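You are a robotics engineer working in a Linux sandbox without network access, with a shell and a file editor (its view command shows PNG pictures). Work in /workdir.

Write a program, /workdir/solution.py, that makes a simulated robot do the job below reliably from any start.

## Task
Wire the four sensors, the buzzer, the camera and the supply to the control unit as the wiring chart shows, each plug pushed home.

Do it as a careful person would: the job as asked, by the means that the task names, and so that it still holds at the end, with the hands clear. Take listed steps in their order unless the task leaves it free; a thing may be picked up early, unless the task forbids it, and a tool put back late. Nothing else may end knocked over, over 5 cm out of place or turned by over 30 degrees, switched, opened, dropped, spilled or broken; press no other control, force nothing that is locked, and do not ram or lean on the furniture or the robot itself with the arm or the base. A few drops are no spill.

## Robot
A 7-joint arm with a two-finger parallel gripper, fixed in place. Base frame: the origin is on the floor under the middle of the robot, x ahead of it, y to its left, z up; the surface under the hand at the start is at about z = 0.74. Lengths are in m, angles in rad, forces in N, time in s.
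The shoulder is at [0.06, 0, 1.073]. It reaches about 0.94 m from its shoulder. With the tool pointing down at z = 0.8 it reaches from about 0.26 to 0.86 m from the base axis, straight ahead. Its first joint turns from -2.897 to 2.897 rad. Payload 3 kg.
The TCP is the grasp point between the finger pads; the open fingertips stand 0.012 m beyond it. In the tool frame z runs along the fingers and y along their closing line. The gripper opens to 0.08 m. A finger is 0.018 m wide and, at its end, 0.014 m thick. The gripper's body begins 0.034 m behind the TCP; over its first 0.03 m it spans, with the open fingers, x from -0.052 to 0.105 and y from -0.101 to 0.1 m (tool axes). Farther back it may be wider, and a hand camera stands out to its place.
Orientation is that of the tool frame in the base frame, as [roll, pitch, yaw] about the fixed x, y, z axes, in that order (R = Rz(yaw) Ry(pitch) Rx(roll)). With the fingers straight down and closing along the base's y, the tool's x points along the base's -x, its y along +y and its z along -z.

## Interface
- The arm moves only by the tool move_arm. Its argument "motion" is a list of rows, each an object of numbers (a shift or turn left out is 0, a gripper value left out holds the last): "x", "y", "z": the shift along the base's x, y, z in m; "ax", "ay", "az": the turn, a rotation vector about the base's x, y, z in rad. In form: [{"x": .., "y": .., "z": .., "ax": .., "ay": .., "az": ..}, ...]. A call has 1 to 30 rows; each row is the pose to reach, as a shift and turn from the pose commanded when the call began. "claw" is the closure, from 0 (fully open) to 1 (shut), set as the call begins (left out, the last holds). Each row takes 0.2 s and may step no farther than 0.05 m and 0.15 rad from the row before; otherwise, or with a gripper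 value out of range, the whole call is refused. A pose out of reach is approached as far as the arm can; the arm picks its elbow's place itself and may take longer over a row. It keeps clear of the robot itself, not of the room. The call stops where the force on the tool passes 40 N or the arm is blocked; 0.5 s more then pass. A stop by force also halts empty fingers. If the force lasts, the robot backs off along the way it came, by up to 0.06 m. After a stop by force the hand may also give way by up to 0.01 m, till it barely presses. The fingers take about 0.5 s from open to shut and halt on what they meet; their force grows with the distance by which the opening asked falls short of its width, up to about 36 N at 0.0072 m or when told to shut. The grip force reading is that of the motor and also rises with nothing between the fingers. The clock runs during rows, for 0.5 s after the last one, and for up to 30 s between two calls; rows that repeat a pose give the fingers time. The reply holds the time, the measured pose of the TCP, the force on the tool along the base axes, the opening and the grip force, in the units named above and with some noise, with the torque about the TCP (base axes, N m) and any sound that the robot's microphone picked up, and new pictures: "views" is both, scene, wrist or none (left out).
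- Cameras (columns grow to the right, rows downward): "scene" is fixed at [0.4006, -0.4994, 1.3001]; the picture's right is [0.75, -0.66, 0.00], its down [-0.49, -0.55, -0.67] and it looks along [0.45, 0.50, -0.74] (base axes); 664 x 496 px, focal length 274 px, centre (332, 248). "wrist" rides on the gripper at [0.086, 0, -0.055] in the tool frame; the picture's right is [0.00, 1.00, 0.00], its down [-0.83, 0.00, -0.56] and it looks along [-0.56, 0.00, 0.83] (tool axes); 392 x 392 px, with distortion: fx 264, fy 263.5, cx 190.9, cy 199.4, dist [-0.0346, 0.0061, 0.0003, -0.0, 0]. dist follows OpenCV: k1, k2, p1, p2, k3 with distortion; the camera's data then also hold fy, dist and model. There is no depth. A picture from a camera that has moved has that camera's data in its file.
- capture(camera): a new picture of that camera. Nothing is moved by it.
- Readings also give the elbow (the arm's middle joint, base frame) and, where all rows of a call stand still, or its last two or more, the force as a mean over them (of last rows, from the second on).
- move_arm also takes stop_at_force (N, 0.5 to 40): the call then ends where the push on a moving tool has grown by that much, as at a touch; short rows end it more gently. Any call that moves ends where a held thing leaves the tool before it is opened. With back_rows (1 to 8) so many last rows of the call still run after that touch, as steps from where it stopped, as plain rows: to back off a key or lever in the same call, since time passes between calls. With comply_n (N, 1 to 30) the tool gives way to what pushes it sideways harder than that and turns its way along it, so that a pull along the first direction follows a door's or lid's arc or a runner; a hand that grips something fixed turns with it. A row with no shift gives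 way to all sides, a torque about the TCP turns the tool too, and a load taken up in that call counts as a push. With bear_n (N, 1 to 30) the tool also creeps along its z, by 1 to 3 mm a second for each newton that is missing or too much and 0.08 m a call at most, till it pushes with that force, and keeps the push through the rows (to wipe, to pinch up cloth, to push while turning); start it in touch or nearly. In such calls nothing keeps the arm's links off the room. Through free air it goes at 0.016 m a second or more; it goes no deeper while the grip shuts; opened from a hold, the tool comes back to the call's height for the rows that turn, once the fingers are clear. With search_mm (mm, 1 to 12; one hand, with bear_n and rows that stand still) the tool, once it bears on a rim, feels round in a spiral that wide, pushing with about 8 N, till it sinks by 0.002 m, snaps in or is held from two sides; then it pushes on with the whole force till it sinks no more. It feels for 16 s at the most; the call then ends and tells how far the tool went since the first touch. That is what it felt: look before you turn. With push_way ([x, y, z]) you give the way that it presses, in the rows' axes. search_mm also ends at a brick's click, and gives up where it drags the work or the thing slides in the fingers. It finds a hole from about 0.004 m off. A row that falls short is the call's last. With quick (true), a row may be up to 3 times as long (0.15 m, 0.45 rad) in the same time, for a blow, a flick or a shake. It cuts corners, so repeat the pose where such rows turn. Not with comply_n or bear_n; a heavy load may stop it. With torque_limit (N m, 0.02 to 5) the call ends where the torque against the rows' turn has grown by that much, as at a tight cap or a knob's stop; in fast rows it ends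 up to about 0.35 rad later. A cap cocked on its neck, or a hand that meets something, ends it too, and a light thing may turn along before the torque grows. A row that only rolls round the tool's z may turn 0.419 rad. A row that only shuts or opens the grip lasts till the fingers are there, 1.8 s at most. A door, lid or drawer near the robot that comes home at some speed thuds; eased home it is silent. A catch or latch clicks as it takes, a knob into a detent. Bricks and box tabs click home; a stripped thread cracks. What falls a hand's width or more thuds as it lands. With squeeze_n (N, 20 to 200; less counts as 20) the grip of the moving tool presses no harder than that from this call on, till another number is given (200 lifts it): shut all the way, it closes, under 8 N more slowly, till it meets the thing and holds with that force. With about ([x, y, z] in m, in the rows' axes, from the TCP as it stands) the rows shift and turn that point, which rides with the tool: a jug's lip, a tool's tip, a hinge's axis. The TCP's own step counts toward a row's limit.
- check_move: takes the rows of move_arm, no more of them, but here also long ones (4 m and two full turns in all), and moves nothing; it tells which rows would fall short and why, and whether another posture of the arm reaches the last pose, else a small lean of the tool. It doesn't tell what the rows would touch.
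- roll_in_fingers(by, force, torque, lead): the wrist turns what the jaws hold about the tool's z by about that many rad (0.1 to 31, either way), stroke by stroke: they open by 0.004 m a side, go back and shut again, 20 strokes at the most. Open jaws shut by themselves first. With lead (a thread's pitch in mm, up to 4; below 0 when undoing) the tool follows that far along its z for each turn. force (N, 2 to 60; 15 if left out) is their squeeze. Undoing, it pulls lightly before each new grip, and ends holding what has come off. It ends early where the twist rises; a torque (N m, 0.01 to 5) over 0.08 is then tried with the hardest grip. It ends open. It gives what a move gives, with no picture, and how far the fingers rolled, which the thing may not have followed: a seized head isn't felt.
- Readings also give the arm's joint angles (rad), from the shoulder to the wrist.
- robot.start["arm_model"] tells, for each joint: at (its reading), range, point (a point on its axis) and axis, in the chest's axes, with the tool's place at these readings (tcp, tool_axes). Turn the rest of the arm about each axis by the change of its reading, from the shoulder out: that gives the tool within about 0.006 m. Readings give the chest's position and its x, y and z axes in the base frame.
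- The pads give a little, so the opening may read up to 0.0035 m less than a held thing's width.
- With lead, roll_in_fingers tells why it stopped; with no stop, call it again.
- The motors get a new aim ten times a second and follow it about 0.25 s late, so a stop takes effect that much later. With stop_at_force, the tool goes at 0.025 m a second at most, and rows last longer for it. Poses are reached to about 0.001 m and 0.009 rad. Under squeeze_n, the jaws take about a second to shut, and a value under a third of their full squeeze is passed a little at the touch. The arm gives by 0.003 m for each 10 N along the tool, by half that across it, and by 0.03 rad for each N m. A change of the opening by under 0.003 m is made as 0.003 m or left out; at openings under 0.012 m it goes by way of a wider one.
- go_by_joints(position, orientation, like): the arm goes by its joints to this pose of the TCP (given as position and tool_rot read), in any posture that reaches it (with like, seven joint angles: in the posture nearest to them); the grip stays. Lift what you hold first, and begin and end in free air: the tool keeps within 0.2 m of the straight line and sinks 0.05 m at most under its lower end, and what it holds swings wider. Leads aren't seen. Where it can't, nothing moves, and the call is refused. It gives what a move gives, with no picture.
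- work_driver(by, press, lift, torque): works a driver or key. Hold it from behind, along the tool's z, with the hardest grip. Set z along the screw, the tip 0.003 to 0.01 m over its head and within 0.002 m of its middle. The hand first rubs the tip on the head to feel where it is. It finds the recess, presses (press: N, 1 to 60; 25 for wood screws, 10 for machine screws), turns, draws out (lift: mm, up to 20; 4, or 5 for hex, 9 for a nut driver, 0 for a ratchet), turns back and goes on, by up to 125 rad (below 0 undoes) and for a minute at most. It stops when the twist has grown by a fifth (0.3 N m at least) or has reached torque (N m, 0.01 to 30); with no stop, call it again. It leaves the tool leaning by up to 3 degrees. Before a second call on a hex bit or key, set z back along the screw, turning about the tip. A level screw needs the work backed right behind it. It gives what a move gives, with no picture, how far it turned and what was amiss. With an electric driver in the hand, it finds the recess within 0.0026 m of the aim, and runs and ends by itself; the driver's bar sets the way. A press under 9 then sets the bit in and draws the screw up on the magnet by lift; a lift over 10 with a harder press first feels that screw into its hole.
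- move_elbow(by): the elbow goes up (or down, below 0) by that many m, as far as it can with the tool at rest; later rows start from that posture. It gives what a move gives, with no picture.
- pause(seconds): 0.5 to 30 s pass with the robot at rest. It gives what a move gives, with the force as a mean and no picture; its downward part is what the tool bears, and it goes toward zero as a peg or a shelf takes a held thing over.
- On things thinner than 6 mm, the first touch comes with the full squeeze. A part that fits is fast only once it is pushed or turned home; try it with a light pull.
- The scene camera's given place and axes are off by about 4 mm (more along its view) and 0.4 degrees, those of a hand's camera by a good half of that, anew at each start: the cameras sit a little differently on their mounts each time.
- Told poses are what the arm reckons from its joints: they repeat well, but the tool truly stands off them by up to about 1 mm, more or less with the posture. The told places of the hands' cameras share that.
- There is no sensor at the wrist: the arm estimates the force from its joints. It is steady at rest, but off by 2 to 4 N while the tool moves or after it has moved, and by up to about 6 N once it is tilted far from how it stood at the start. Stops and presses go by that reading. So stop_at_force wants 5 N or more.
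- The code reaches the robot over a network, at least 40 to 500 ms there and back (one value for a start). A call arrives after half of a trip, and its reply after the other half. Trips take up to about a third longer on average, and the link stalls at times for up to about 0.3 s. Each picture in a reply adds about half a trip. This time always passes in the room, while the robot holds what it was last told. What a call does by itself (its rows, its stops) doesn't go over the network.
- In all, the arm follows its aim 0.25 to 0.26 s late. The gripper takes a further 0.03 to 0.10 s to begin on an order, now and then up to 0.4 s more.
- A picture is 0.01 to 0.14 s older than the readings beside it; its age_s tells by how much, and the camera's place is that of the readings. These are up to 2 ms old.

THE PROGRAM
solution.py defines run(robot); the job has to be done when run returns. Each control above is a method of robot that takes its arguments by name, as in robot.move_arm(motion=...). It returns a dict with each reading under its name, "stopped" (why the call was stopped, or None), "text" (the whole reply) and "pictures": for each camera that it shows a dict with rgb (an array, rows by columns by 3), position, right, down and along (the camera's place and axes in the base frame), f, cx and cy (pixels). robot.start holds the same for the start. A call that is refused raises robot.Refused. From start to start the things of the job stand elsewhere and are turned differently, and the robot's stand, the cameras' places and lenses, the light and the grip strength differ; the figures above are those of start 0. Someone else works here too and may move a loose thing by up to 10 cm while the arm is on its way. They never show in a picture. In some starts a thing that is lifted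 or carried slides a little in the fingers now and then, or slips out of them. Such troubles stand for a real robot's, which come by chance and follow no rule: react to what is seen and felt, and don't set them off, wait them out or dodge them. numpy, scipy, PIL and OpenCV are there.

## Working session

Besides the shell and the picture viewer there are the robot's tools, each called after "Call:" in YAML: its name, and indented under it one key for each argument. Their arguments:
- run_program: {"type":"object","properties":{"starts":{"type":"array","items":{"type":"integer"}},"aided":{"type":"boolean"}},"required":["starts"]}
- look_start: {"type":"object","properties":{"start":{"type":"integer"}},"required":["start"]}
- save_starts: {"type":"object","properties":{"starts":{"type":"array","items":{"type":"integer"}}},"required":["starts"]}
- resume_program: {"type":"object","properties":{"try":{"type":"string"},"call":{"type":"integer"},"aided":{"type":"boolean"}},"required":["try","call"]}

Start 0 reads:
t: 0.0
position: [0.4798, 0.0708, 1.0186]
tool_rot: [-3.141, 0.0, -3.142]
wrist_force: [0.0, 0.0, 0.0]
wrist_torque: [0.0, 0.0, 0.0]
gripper_width: 0.0801
grip_force: 0.0
joint angles: [0.162, -0.3, 0.005, 2.539, 0.002, 0.901, 0.166]
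elbow: [0.0461, -0.0021, 1.399]
chest position: [0.0001, 0.0001, 1.0731]
chest axes: [[1.0, 0.0, 0.0], [0.0, 1.0, 0.0], [0.0, 0.0, 1.0]]
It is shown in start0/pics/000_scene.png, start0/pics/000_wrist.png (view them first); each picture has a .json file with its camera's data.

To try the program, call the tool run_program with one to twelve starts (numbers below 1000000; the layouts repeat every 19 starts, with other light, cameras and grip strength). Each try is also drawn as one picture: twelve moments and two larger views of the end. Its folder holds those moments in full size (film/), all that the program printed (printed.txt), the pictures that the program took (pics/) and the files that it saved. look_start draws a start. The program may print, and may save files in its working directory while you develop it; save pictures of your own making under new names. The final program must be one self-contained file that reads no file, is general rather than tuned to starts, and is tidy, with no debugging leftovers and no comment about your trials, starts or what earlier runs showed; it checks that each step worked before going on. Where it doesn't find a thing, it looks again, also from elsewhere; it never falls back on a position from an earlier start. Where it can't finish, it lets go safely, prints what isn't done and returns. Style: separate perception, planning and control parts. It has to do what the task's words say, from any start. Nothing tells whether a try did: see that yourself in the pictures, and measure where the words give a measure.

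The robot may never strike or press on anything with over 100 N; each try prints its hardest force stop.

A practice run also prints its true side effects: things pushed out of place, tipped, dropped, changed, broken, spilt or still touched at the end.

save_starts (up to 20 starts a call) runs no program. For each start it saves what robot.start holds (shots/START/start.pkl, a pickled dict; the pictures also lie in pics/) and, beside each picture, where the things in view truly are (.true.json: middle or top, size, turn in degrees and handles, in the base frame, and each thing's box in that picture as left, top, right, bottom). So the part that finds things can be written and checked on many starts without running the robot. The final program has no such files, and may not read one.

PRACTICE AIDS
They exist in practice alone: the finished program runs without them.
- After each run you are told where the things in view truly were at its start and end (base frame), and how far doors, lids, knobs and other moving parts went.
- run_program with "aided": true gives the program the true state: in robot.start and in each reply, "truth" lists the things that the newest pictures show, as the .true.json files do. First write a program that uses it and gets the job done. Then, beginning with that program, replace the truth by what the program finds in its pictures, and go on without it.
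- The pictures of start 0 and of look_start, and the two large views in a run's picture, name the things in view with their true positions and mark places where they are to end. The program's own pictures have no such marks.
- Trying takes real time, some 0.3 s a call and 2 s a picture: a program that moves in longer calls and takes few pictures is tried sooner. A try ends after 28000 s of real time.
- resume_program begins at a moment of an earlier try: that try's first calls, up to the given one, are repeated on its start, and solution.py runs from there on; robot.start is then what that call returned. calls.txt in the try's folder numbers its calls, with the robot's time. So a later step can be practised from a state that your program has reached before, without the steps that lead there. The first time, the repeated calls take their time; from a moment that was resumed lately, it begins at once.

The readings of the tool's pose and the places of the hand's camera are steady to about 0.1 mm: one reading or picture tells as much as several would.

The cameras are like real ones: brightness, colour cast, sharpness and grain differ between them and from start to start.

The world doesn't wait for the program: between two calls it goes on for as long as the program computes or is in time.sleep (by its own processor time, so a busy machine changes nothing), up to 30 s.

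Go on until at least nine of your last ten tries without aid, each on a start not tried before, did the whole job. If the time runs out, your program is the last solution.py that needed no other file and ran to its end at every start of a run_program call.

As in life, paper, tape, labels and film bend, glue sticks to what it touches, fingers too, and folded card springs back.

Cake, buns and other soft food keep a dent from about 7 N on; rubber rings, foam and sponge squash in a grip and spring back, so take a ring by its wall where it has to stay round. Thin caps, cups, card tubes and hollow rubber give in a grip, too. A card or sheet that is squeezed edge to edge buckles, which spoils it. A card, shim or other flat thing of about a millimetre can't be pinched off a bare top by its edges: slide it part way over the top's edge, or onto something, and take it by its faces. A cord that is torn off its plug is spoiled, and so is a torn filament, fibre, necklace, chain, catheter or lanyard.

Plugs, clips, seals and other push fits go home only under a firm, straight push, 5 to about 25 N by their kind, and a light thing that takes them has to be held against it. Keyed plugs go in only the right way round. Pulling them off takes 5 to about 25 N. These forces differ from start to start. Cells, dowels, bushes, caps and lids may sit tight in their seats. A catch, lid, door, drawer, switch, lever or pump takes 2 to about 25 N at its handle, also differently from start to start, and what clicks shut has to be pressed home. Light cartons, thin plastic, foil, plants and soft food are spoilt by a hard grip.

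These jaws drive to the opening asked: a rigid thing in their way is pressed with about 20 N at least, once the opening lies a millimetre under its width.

```bash
cd /workdir; ls -laR . | head -50; cat start0/pics/*.json; nproc; free -g; python3 -c "import cv2, numpy, scipy; print(cv2.__version__, numpy.__version__, scipy.__version__)"
```

```text
.:
total 16
drwxr-xr-x  4 agent agent 4096 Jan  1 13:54 .
drwxr-xr-x 22 root  root  4096 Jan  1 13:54 ..
drwxr-xr-x  2 agent agent 4096 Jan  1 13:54 pics
drwxr-xr-x  3 agent agent 4096 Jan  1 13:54 start0

./pics:
total 8
drwxr-xr-x 2 agent agent 4096 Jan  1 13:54 .
drwxr-xr-x 4 agent agent 4096 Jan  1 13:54 ..

./start0:
total 12
drwxr-xr-x 3 agent agent 4096 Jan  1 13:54 .
drwxr-xr-x 4 agent agent 4096 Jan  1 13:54 ..
drwxr-xr-x 2 agent agent 4096 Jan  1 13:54 pics

./start0/pics:
total 804
drwxr-xr-x 2 agent agent   4096 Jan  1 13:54 .
drwxr-xr-x 3 agent agent   4096 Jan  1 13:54 ..
-rw-r--r-- 1 agent agent    199 Jan  1  1970 000_scene.json
-rw-r--r-- 1 agent agent 564154 Jan  1  1970 000_scene.png
-rw-r--r-- 1 agent agent    272 Jan  1  1970 000_wrist.json
-rw-r--r-- 1 agent agent 240846 Jan  1  1970 000_wrist.png
{"position": [0.4006, -0.4994, 1.3001], "right": [0.7472, -0.6646, 0.0], "down": [-0.4929, -0.5542, -0.6708], "along": [0.4458, 0.5012, -0.7417], "f": 273.6, "cx": 332.0, "cy": 248.0, "age_s": 0.026}{"position": [0.394, 0.0719, 1.0729], "right": [-0.0001, 1.0, -0.0004], "down": [0.8278, 0.0003, 0.5611], "along": [0.5611, -0.0003, -0.8278], "f": 264.0, "cx": 190.9, "cy": 199.4, "fy": 263.5, "dist": [-0.0346, 0.0061, 0.0003, -0.0, 0], "model": "radial", "age_s": 0.044}2
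               total        used        free      shared  buff/cache   available
Mem:               3           0           3           0           0           3
Swap:              0           0           0
4.12.0 2.3.5 1.16.1
```

View /workdir/start0/pics/000_scene.png

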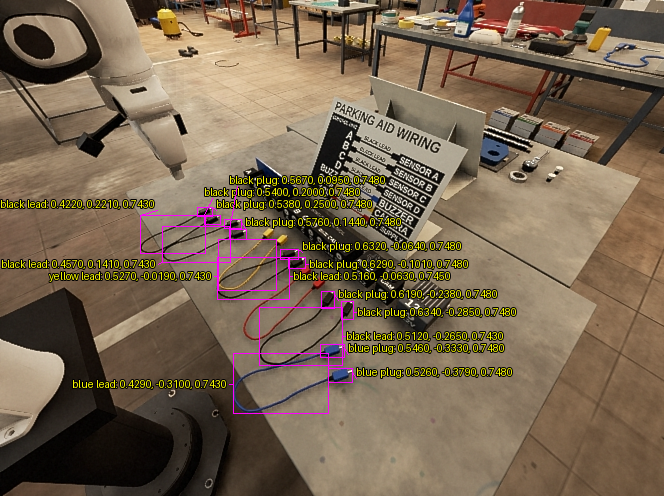

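View /workdir/start0/pics/000_wrist.png

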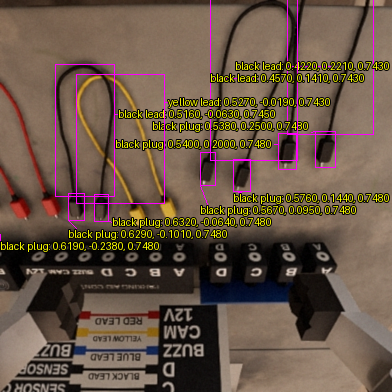

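Call:
save_starts:
  starts: [0,1,2,3,4,5,6,7,8,9,10,11,12,13,14,15,16,17,18]

```text
shots/0: start.pkl, pics/000_scene.true.json, pics/000_wrist.true.json
shots/1: start.pkl, pics/000_scene.true.json, pics/000_wrist.true.json
shots/2: start.pkl, pics/000_scene.true.json, pics/000_wrist.true.json
shots/3: start.pkl, pics/000_scene.true.json, pics/000_wrist.true.json
shots/4: start.pkl, pics/000_scene.true.json, pics/000_wrist.true.json
shots/5: start.pkl, pics/000_scene.true.json, pics/000_wrist.true.json
shots/6: start.pkl, pics/000_scene.true.json, pics/000_wrist.true.json
shots/7: start.pkl, pics/000_scene.true.json, pics/000_wrist.true.json
shots/8: start.pkl, pics/000_scene.true.json, pics/000_wrist.true.json
shots/9: start.pkl, pics/000_scene.true.json, pics/000_wrist.true.json
shots/10: start.pkl, pics/000_scene.true.json, pics/000_wrist.true.json
shots/11: start.pkl, pics/000_scene.true.json, pics/000_wrist.true.json
shots/12: start.pkl, pics/000_scene.true.json, pics/000_wrist.true.json
shots/13: start.pkl, pics/000_scene.true.json, pics/000_wrist.true.json
shots/14: start.pkl, pics/000_scene.true.json, pics/000_wrist.true.json
shots/15: start.pkl, pics/000_scene.true.json, pics/000_wrist.true.json
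shots/16: start.pkl, pics/000_scene.true.json, pics/000_wrist.true.json
shots/17: start.pkl, pics/000_scene.true.json, pics/000_wrist.true.json
shots/18: start.pkl, pics/000_scene.true.json, pics/000_wrist.true.json
```

```bash
cd /workdir; ls -R shots | head -30; cat shots/0/pics/*.true.json
```

```text
shots:
0
1
10
11
12
13
14
15
16
17
18
2
3
4
5
6
7
8
9

shots/0:
pics
start.pkl

shots/0/pics:
000_scene.json
000_scene.png
000_scene.true.json
000_wrist.json
{"time_s": 0.0, "things": [{"name": "black lead", "centre": [0.422, 0.221, 0.743], "corners": [[0.35, 0.243, 0.741], [0.354, 0.197, 0.741], [0.517, 0.199, 0.748], [0.515, 0.249, 0.748]], "top_z": 0.748, "box": [140, 215, 205, 253]}, {"name": "black plug", "centre": [0.538, 0.25, 0.748], "size": [0.016, 0.016, 0.05], "yaw": -88.0, "tilt": 90, "foot_top_z": [0.74, 0.756], "box": [197, 207, 212, 216]}, {"name": "black plug", "centre": [0.54, 0.2, 0.748], "size": [0.016, 0.016, 0.05], "yaw": -88.0, "tilt": 90, "foot_top_z": [0.74, 0.756], "box": [204, 215, 220, 224]}, {"name": "black lead", "centre": [0.457, 0.141, 0.743], "corners": [[0.388, 0.129, 0.742], [0.545, 0.099, 0.748], [0.554, 0.148, 0.748], [0.391, 0.178, 0.742]], "top_z": 0.748, "box": [162, 226, 230, 262]}, {"name": "black plug", "centre": [0.576, 0.144, 0.748], "size": [0.016, 0.016, 0.05], "yaw": -101.0, "tilt": 90, "foot_top_z": [0.74, 0.756], "box": [224, 219, 241, 228]}, {"name": "black plug", "centre": [0.567, 0.095, 0.748], "size": [0.016, 0.016, 0.05], "yaw": -101.0, "tilt": 90, "foot_top_z": [0.74, 0.756], "box": [229, 229, 246, 239]}, {"name": "black lead", "centre": [0.516, -0.063, 0.745], "corners": [[0.446, -0.072, 0.743], [0.607, -0.099, 0.748], [0.61, -0.059, 0.748], [0.449, -0.027, 0.746]], "top_z": 0.748, "box": [217, 257, 289, 299]}, {"name":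 "black plug", "centre": [0.632, -0.064, 0.748], "size": [0.016, 0.016, 0.05], "yaw": -102.0, "tilt": 89, "foot_top_z": [0.74, 0.756], "box": [280, 249, 298, 259]}, {"name": "black plug", "centre": [0.629, -0.101, 0.748], "size": [0.016, 0.016, 0.05], "yaw": -95.0, "tilt": 90, "foot_top_z": [0.74, 0.756], "box": [288, 257, 305, 268]}, {"name": "black lead", "centre": [0.512, -0.265, 0.743], "corners": [[0.437, -0.267, 0.742], [0.612, -0.292, 0.748], [0.597, -0.244, 0.748], [0.44, -0.232, 0.742]], "top_z": 0.748, "box": [259, 307, 342, 365]}, {"name": "black plug", "centre": [0.619, -0.238, 0.748], "size": [0.016, 0.016, 0.05], "yaw": -73.0, "tilt": 90, "foot_top_z": [0.74, 0.756], "box": [321, 291, 334, 308]}, {"name": "black plug", "centre": [0.634, -0.285, 0.748], "size": [0.016, 0.016, 0.05], "yaw": -73.0, "tilt": 90, "foot_top_z": [0.74, 0.756], "box": [341, 301, 353, 319]}, {"name": "blue lead", "centre": [0.429, -0.31, 0.743], "corners": [[0.359, -0.306, 0.742], [0.505, -0.37, 0.748], [0.525, -0.324, 0.748], [0.373, -0.259, 0.742]], "top_z": 0.748, "box": [233, 353, 328, 413]}, {"name": "blue plug", "centre": [0.546, -0.333, 0.748], "size": [0.016, 0.016, 0.05], "yaw": -113.0, "tilt": 90, "foot_top_z": [0.74, 0.756], "box": [320, 344, 344, 357]}, {"name": "blue plug", "centre": [0.526, -0.379, 0.748], "size": [0.016, 0.016, 0.05], "yaw": -113.0, "tilt": 90, "foot_top_z": [0.74, 0.756], "box": [328, 368, 352, 382]}, {"name": "yellow lead", "centre": [0.527, -0.019, 0.743], "corners": [[0.452, -0.017, 0.742], [0.467, -0.06, 0.742], [0.624, -0.015, 0.748], [0.61, 0.031, 0.748]], "top_z": 0.748, "box": [218, 239, 276, 290]}]}{"time_s": 0.0, "things": [{"name": "black lead", "centre": [0.422, 0.221, 0.743], "corners": [[0.35, 0.243, 0.741], [0.354, 0.197, 0.741], [0.517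, 0.199, 0.748], [0.515, 0.249, 0.748]], "top_z": 0.748, "box": [287, -6, 373, 134]}, {"name": "black plug", "centre": [0.538, 0.25, 0.748], "size": [0.016, 0.016, 0.05], "yaw": -88.0, "tilt": 90, "foot_top_z": [0.74, 0.756], "box": [315, 131, 335, 167]}, {"name": "black plug", "centre": [0.54, 0.2, 0.748], "size": [0.016, 0.016, 0.05], "yaw": -88.0, "tilt": 90, "foot_top_z": [0.74, 0.756], "box": [278, 133, 296, 169]}, {"name": "black lead", "centre": [0.457, 0.141, 0.743], "corners": [[0.388, 0.129, 0.742], [0.545, 0.099, 0.748], [0.554, 0.148, 0.748], [0.391, 0.178, 0.742]], "top_z": 0.748, "box": [210, -1, 297, 160]}, {"name": "black plug", "centre": [0.576, 0.144, 0.748], "size": [0.016, 0.016, 0.05], "yaw": -101.0, "tilt": 90, "foot_top_z": [0.74, 0.756], "box": [233, 159, 250, 191]}, {"name": "black plug", "centre": [0.567, 0.095, 0.748], "size": [0.016, 0.016, 0.05], "yaw": -101.0, "tilt": 90, "foot_top_z": [0.74, 0.756], "box": [200, 152, 215, 185]}, {"name": "black lead", "centre": [0.516, -0.063, 0.745], "corners": [[0.446, -0.072, 0.743], [0.607, -0.099, 0.748], [0.61, -0.059, 0.748], [0.449, -0.027, 0.746]], "top_z": 0.748, "box": [55, 64, 114, 196]}, {"name": "black plug", "centre": [0.632, -0.064, 0.748], "size": [0.016, 0.016, 0.05], "yaw": -102.0, "tilt": 89, "foot_top_z": [0.74, 0.756], "box": [94, 194, 108, 221]}, {"name": "black plug", "centre": [0.629, -0.101, 0.748], "size": [0.016, 0.016, 0.05], "yaw": -95.0, "tilt": 90, "foot_top_z": [0.74, 0.756], "box": [68, 193, 84, 220]}, {"name": "black lead", "centre": [0.512, -0.265, 0.743], "corners": [[0.437, -0.267, 0.742], [0.612, -0.292, 0.748], [0.597, -0.244, 0.748], [0.44, -0.232, 0.742]], "top_z": 0.748}, {"name": "black plug", "centre": [0.619, -0.238, 0.748], "size": [0.016, 0.016, 0.05], "yaw":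 -73.0, "tilt": 90, "foot_top_z": [0.74, 0.756], "box": [-15, 190, -2, 214]}, {"name": "black plug", "centre": [0.634, -0.285, 0.748], "size": [0.016, 0.016, 0.05], "yaw": -73.0, "tilt": 90, "foot_top_z": [0.74, 0.756]}, {"name": "blue lead", "centre": [0.429, -0.31, 0.743], "corners": [[0.359, -0.306, 0.742], [0.505, -0.37, 0.748], [0.525, -0.324, 0.748], [0.373, -0.259, 0.742]], "top_z": 0.748}, {"name": "blue plug", "centre": [0.546, -0.333, 0.748], "size": [0.016, 0.016, 0.05], "yaw": -113.0, "tilt": 90, "foot_top_z": [0.74, 0.756]}, {"name": "blue plug", "centre": [0.526, -0.379, 0.748], "size": [0.016, 0.016, 0.05], "yaw": -113.0, "tilt": 90, "foot_top_z": [0.74, 0.756]}, {"name": "yellow lead", "centre": [0.527, -0.019, 0.743], "corners": [[0.452, -0.017, 0.742], [0.467, -0.06, 0.742], [0.624, -0.015, 0.748], [0.61, 0.031, 0.748]], "top_z": 0.748, "box": [76, 74, 164, 203]}]}
```

```bash
cd /workdir; mkdir -p tmp; python3 -c "
import pickle,cv2,numpy as np
s=pickle.load(open('shots/0/start.pkl','rb'))
for k,v in s.items():
    if k!='pictures': print(k,v)
for k,v in s['pictures'].items():
    print(k,{a:(b if a!='rgb' else b.shape) for a,b in v.items()})
im=s['pictures']['scene']['rgb'][...,::-1]
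cv2.imwrite('tmp/a.png',cv2.resize(im[70:430,120:500],None,fx=3,fy=3,interpolation=cv2.INTER_CUBIC))
im=s['pictures']['wrist']['rgb'][...,::-1]
cv2.imwrite('tmp/b.png',cv2.resize(im[::-1,::-1],None,fx=3,fy=3,interpolation=cv2.INTER_CUBIC))
"
```

```text
stopped None
text t: 0.0
position: [0.4798, 0.0708, 1.0186]
tool_rot: [-3.141, 0.0, -3.142]
wrist_force: [0.0, 0.0, 0.0]
wrist_torque: [0.0, 0.0, 0.0]
gripper_width: 0.0801
grip_force: 0.0
joint angles: [0.162, -0.3, 0.005, 2.539, 0.002, 0.901, 0.166]
elbow: [0.0461, -0.0021, 1.399]
chest position: [0.0001, 0.0001, 1.0731]
chest axes: [[1.0, 0.0, 0.0], [0.0, 1.0, 0.0], [0.0, 0.0, 1.0]]
t 0.0
position [0.4798, 0.0708, 1.0186]
tool_rot [-3.141, 0.0, -3.142]
wrist_force [0.0, 0.0, 0.0]
wrist_torque [0.0, 0.0, 0.0]
gripper_width 0.0801
grip_force 0.0
joint angles [0.162, -0.3, 0.005, 2.539, 0.002, 0.901, 0.166]
elbow [0.0461, -0.0021, 1.399]
chest position [0.0001, 0.0001, 1.0731]
chest axes [[1.0, 0.0, 0.0], [0.0, 1.0, 0.0], [0.0, 0.0, 1.0]]
arm_model {'at': [0.16179, -0.2995, 0.00506, 2.5398, 0.00192, 0.90129, 0.16546], 'range': [[-2.86234, 2.86234], [-1.72788, 1.72788], [-2.86234, 2.86234], [0.10472, 3.03687], [-2.86234, 2.86234], [-0.57596, 3.12414], [-3.64774, 2.07694]], 'point': [[0.06, 0.0, 0.0], [0.06, 0.0, 0.0], [-0.032, -0.015, 0.3019], [0.0457, -0.0019, 0.3263], [0.3932, 0.0563, 0.1526], [0.3932, 0.0563, 0.1526], [0.48, 0.0708, 0.0456]], 'axis': [[0.0, 0.0, 1.0], [-0.1611, 0.9869, 0.0], [-0.2912, -0.0475, 0.9555], [-0.1659, 0.9861, -0.0015], [0.7734, 0.1291, -0.6207], [-0.1647, 0.9863, 0.0], [-0.0002, -0.0001, -1.0]], 'slides': [False, False, False, False, False, False, False], 'tcp': [0.4799, 0.0708, -0.0544], 'tool_axes': [[-1.0, -0.0001, 0.0002], [-0.0001, 1.0, -0.0001], [-0.0002, -0.0001, -1.0]]}
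scene {'position': array([ 0.4006, -0.4994,  1.3001]), 'right': array([ 0.7472, -0.6646,  0.    ]), 'down': array([-0.4929, -0.5542, -0.6708]), 'along': array([ 0.4458,  0.5012, -0.7417]), 'f': 273.6, 'cx': 332.0, 'cy': 248.0, 'age_s': 0.026, 'rgb': (496, 664, 3)}
wrist {'position': array([0.394 , 0.0719, 1.0729]), 'right': array([-1.e-04,  1.e+00, -4.e-04]), 'down': array([8.278e-01, 3.000e-04, 5.611e-01]), 'along': array([ 5.611e-01, -3.000e-04, -8.278e-01]), 'f': 264.0, 'cx': 190.9, 'cy': 199.4, 'fy': 263.5, 'dist': array([-0.0346,  0.0061,  0.0003, -0.    ,  0.    ]), 'model': 'radial', 'age_s': 0.044, 'rgb': (392, 392, 3)}
```

View /workdir/tmp/a.png

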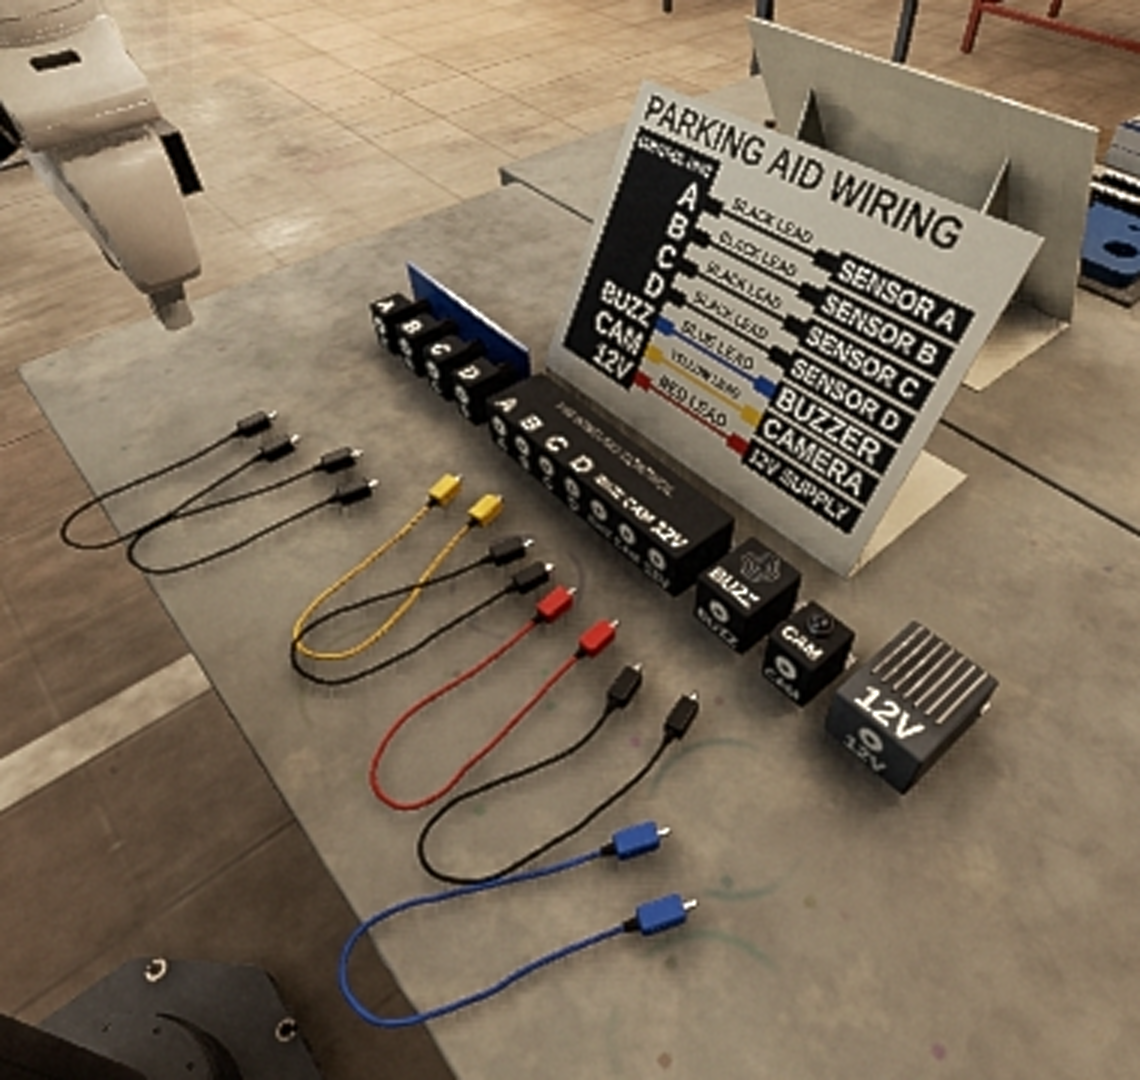

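View /workdir/tmp/b.png

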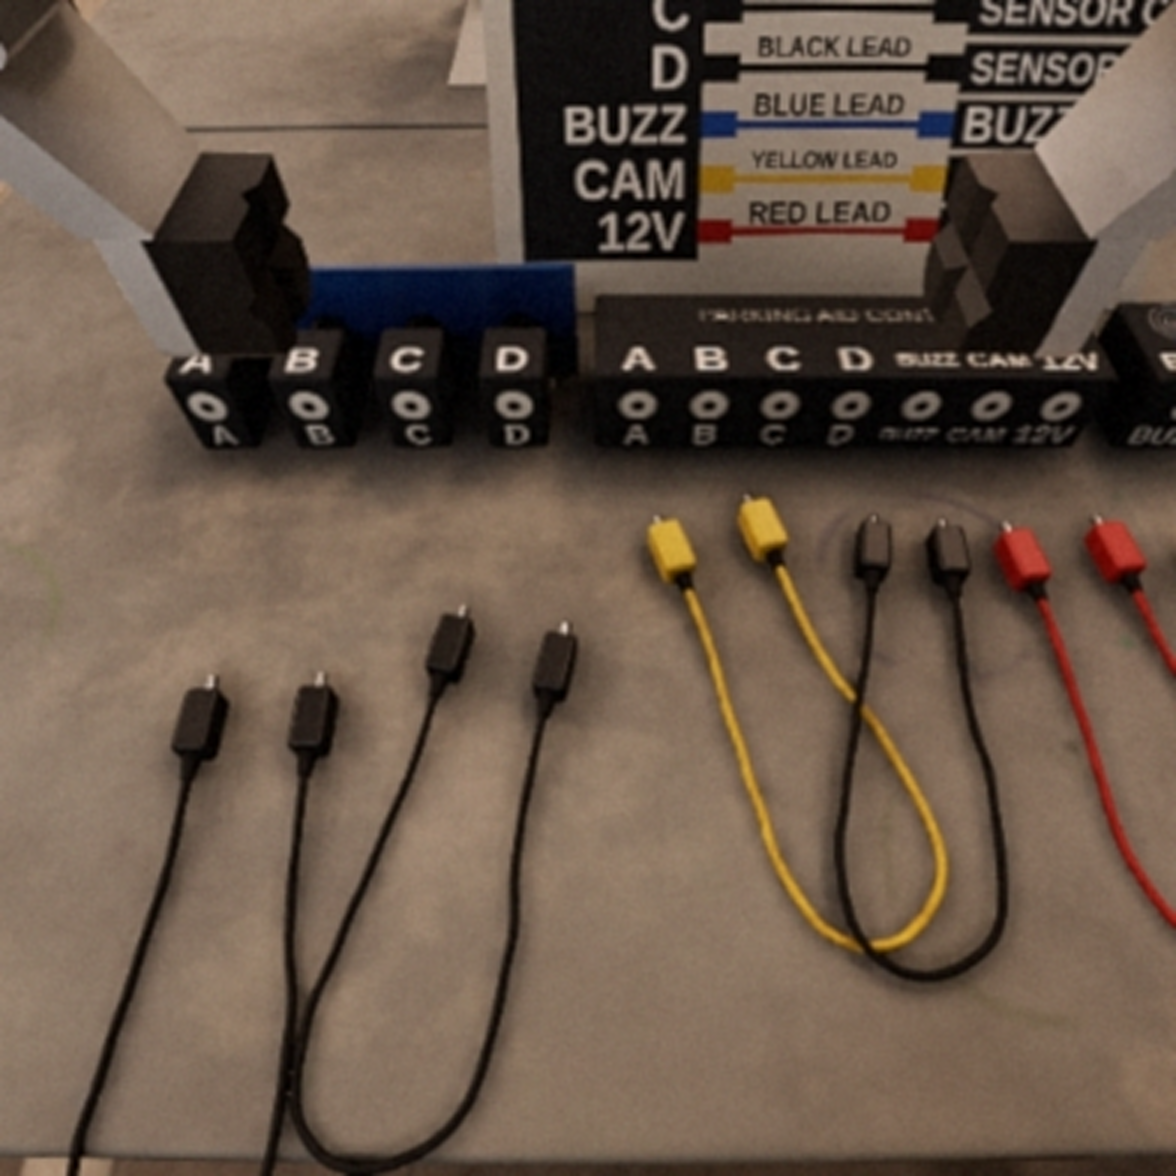

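```bash
cd /workdir; python3 -c "
import pickle,cv2,numpy as np
ims=[];ws=[]
for i in range(19):
    s=pickle.load(open(f'shots/{i}/start.pkl','rb'))
    p=s['pictures']['scene']
    print(i,s['position'],s['tool_rot'],s['chest position'],p['position'],p['along'],p['f'],p['rgb'].shape,s['pictures']['wrist']['f'],s['pictures']['wrist']['rgb'].shape)
    im=p['rgb'][...,::-1].copy()
    cv2.putText(im,str(i),(10,30),0,1,(0,255,0),2)
    ims.append(cv2.resize(im,(664,496)))
    w=s['pictures']['wrist']['rgb'][::-1,::-1,::-1].copy()
    cv2.putText(w,str(i),(10,30),0,1,(0,255,0),2)
    ws.append(cv2.resize(w,(392,392)))
ims.append(ims[0]*0);ws.append(ws[0]*0)
for k in range(3):
    a=ims[1+k*6:7+k*6]
    cv2.imwrite(f'tmp/sc{k}.png',np.vstack([np.hstack(a[:3]),np.hstack(a[3:])]))
cv2.imwrite('tmp/w.png',np.vstack([np.hstack(ws[k*5:k*5+5]) for k in range(4)]))
"
```

```text
0 [0.4798, 0.0708, 1.0186] [-3.141, 0.0, -3.142] [0.0001, 0.0001, 1.0731] [ 0.4006 -0.4994  1.3001] [ 0.4458  0.5012 -0.7417] 273.6 (496, 664, 3) 264.0 (392, 392, 3)
1 [0.4111, 0.1502, 1.0856] [-3.142, -0.002, -3.141] [-0.0001, 0.0001, 1.073] [0.2203 0.6494 1.4599] [ 0.2417 -0.4518 -0.8588] 267.7 (496, 664, 3) 264.0 (392, 392, 3)
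2 [0.4385, 0.2078, 0.9992] [-3.141, 0.0, -3.142] [0.0001, 0.0002, 1.0732] [0.2202 0.6497 1.4598] [ 0.1288 -0.2064 -0.9699] 222.5 (496, 664, 3) 264.0 (392, 392, 3)
3 [0.373, 0.2763, 1.1034] [-3.138, 0.002, -3.136] [-0.0002, -0.0, 1.073] [0.0508 0.4999 1.3001] [ 0.6222 -0.0488 -0.7813] 232.2 (496, 664, 3) 264.0 (392, 392, 3)
4 [0.3544, 0.1505, 1.0381] [-3.142, -0.002, -3.14] [0.0001, 0.0001, 1.0732] [0.0506 0.6496 1.4599] [ 0.4174 -0.2829 -0.8636] 268.2 (496, 664, 3) 264.0 (392, 392, 3)
5 [0.1152, 0.4434, 1.083] [-3.14, 0.0, 3.141] [-0.0, 0.0002, 1.0729] [0.2199 0.6494 1.2999] [-0.0982 -0.458  -0.8835] 228.1 (496, 664, 3) 264.0 (392, 392, 3)
6 [0.4411, -0.2021, 1.0558] [3.142, 0.0, 3.142] [-0.0001, -0.0, 1.0729] [ 0.2203 -0.4993  1.3001] [ 0.2532  0.6357 -0.7292] 305.4 (496, 664, 3) 264.0 (392, 392, 3)
7 [0.4322, 0.0735, 1.0686] [-3.14, -0.002, -3.14] [0.0, -0.0, 1.0731] [0.0509 0.6494 1.3004] [ 0.6904 -0.5104 -0.5126] 315.9 (496, 664, 3) 264.0 (392, 392, 3)
8 [0.1268, 0.4175, 1.0149] [3.141, 0.0, -3.141] [-0.0001, 0.0, 1.073] [ 0.3996 -0.4993  1.4601] [-0.3642  0.6044 -0.7085] 275.8 (496, 664, 3) 264.0 (392, 392, 3)
9 [0.0727, 0.3816, 1.0964] [3.14, 0.0, 3.138] [-0.0002, -0.0001, 1.0731] [0.3998 0.6494 1.4599] [-0.1846 -0.4703 -0.863 ] 285.7 (496, 664, 3) 264.0 (392, 392, 3)
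10 [0.4735, 0.1999, 1.0145] [-3.142, 0.0, -3.142] [-0.0, 0.0001, 1.073] [0.0504 0.6493 1.3   ] [ 0.3083 -0.5405 -0.7828] 241.3 (496, 664, 3) 264.0 (392, 392, 3)
11 [0.3342, 0.3952, 1.0477] [-3.14, 0.0, 3.142] [0.0001, -0.0, 1.0731] [ 0.3995 -0.649   1.3005] [-0.4209  0.8267 -0.3733] 303.8 (496, 664, 3) 264.0 (392, 392, 3)
12 [0.4885, 0.2328, 1.0027] [3.141, 0.0, 3.141] [0.0001, -0.0, 1.0731] [0.0504 0.6495 1.4599] [ 0.3879 -0.3413 -0.8562] 333.8 (496, 664, 3) 264.0 (392, 392, 3)
13 [0.4123, 0.2554, 1.063] [3.141, 0.0, -3.142] [-0.0, -0.0, 1.0729] [0.0509 0.6498 1.3002] [ 0.7202 -0.1877 -0.6678] 247.4 (496, 664, 3) 264.0 (392, 392, 3)
14 [0.4054, 0.2326, 1.0314] [-3.141, 0.0, 3.141] [-0.0001, 0.0001, 1.073] [0.4    0.6493 1.3   ] [ 0.0627 -0.5444 -0.8365] 248.9 (496, 664, 3) 264.0 (392, 392, 3)
15 [0.1123, 0.4485, 1.1021] [-3.14, 0.002, 3.142] [0.0001, 0.0001, 1.0729] [ 0.4    -0.499   1.4602] [ 0.0397  0.7954 -0.6048] 317.2 (496, 664, 3) 264.0 (392, 392, 3)
16 [0.4373, 0.2094, 1.0704] [3.142, 0.0, 3.14] [0.0, -0.0, 1.073] [ 0.2204 -0.4993  1.4601] [ 0.3402  0.5922 -0.7305] 328.5 (496, 664, 3) 264.0 (392, 392, 3)
17 [0.3828, 0.4081, 1.0054] [-3.142, 0.0, -3.141] [-0.0, 0.0001, 1.0729] [ 0.3997 -0.499   1.3003] [-0.247   0.7888 -0.5629] 344.5 (496, 664, 3) 264.0 (392, 392, 3)
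18 [0.4652, 0.2278, 1.0389] [3.142, 0.0, -3.142] [-0.0001, -0.0, 1.0728] [ 0.0506 -0.6494  1.4601] [ 0.5185  0.5034 -0.6912] 301.6 (496, 664, 3) 264.0 (392, 392, 3)
```

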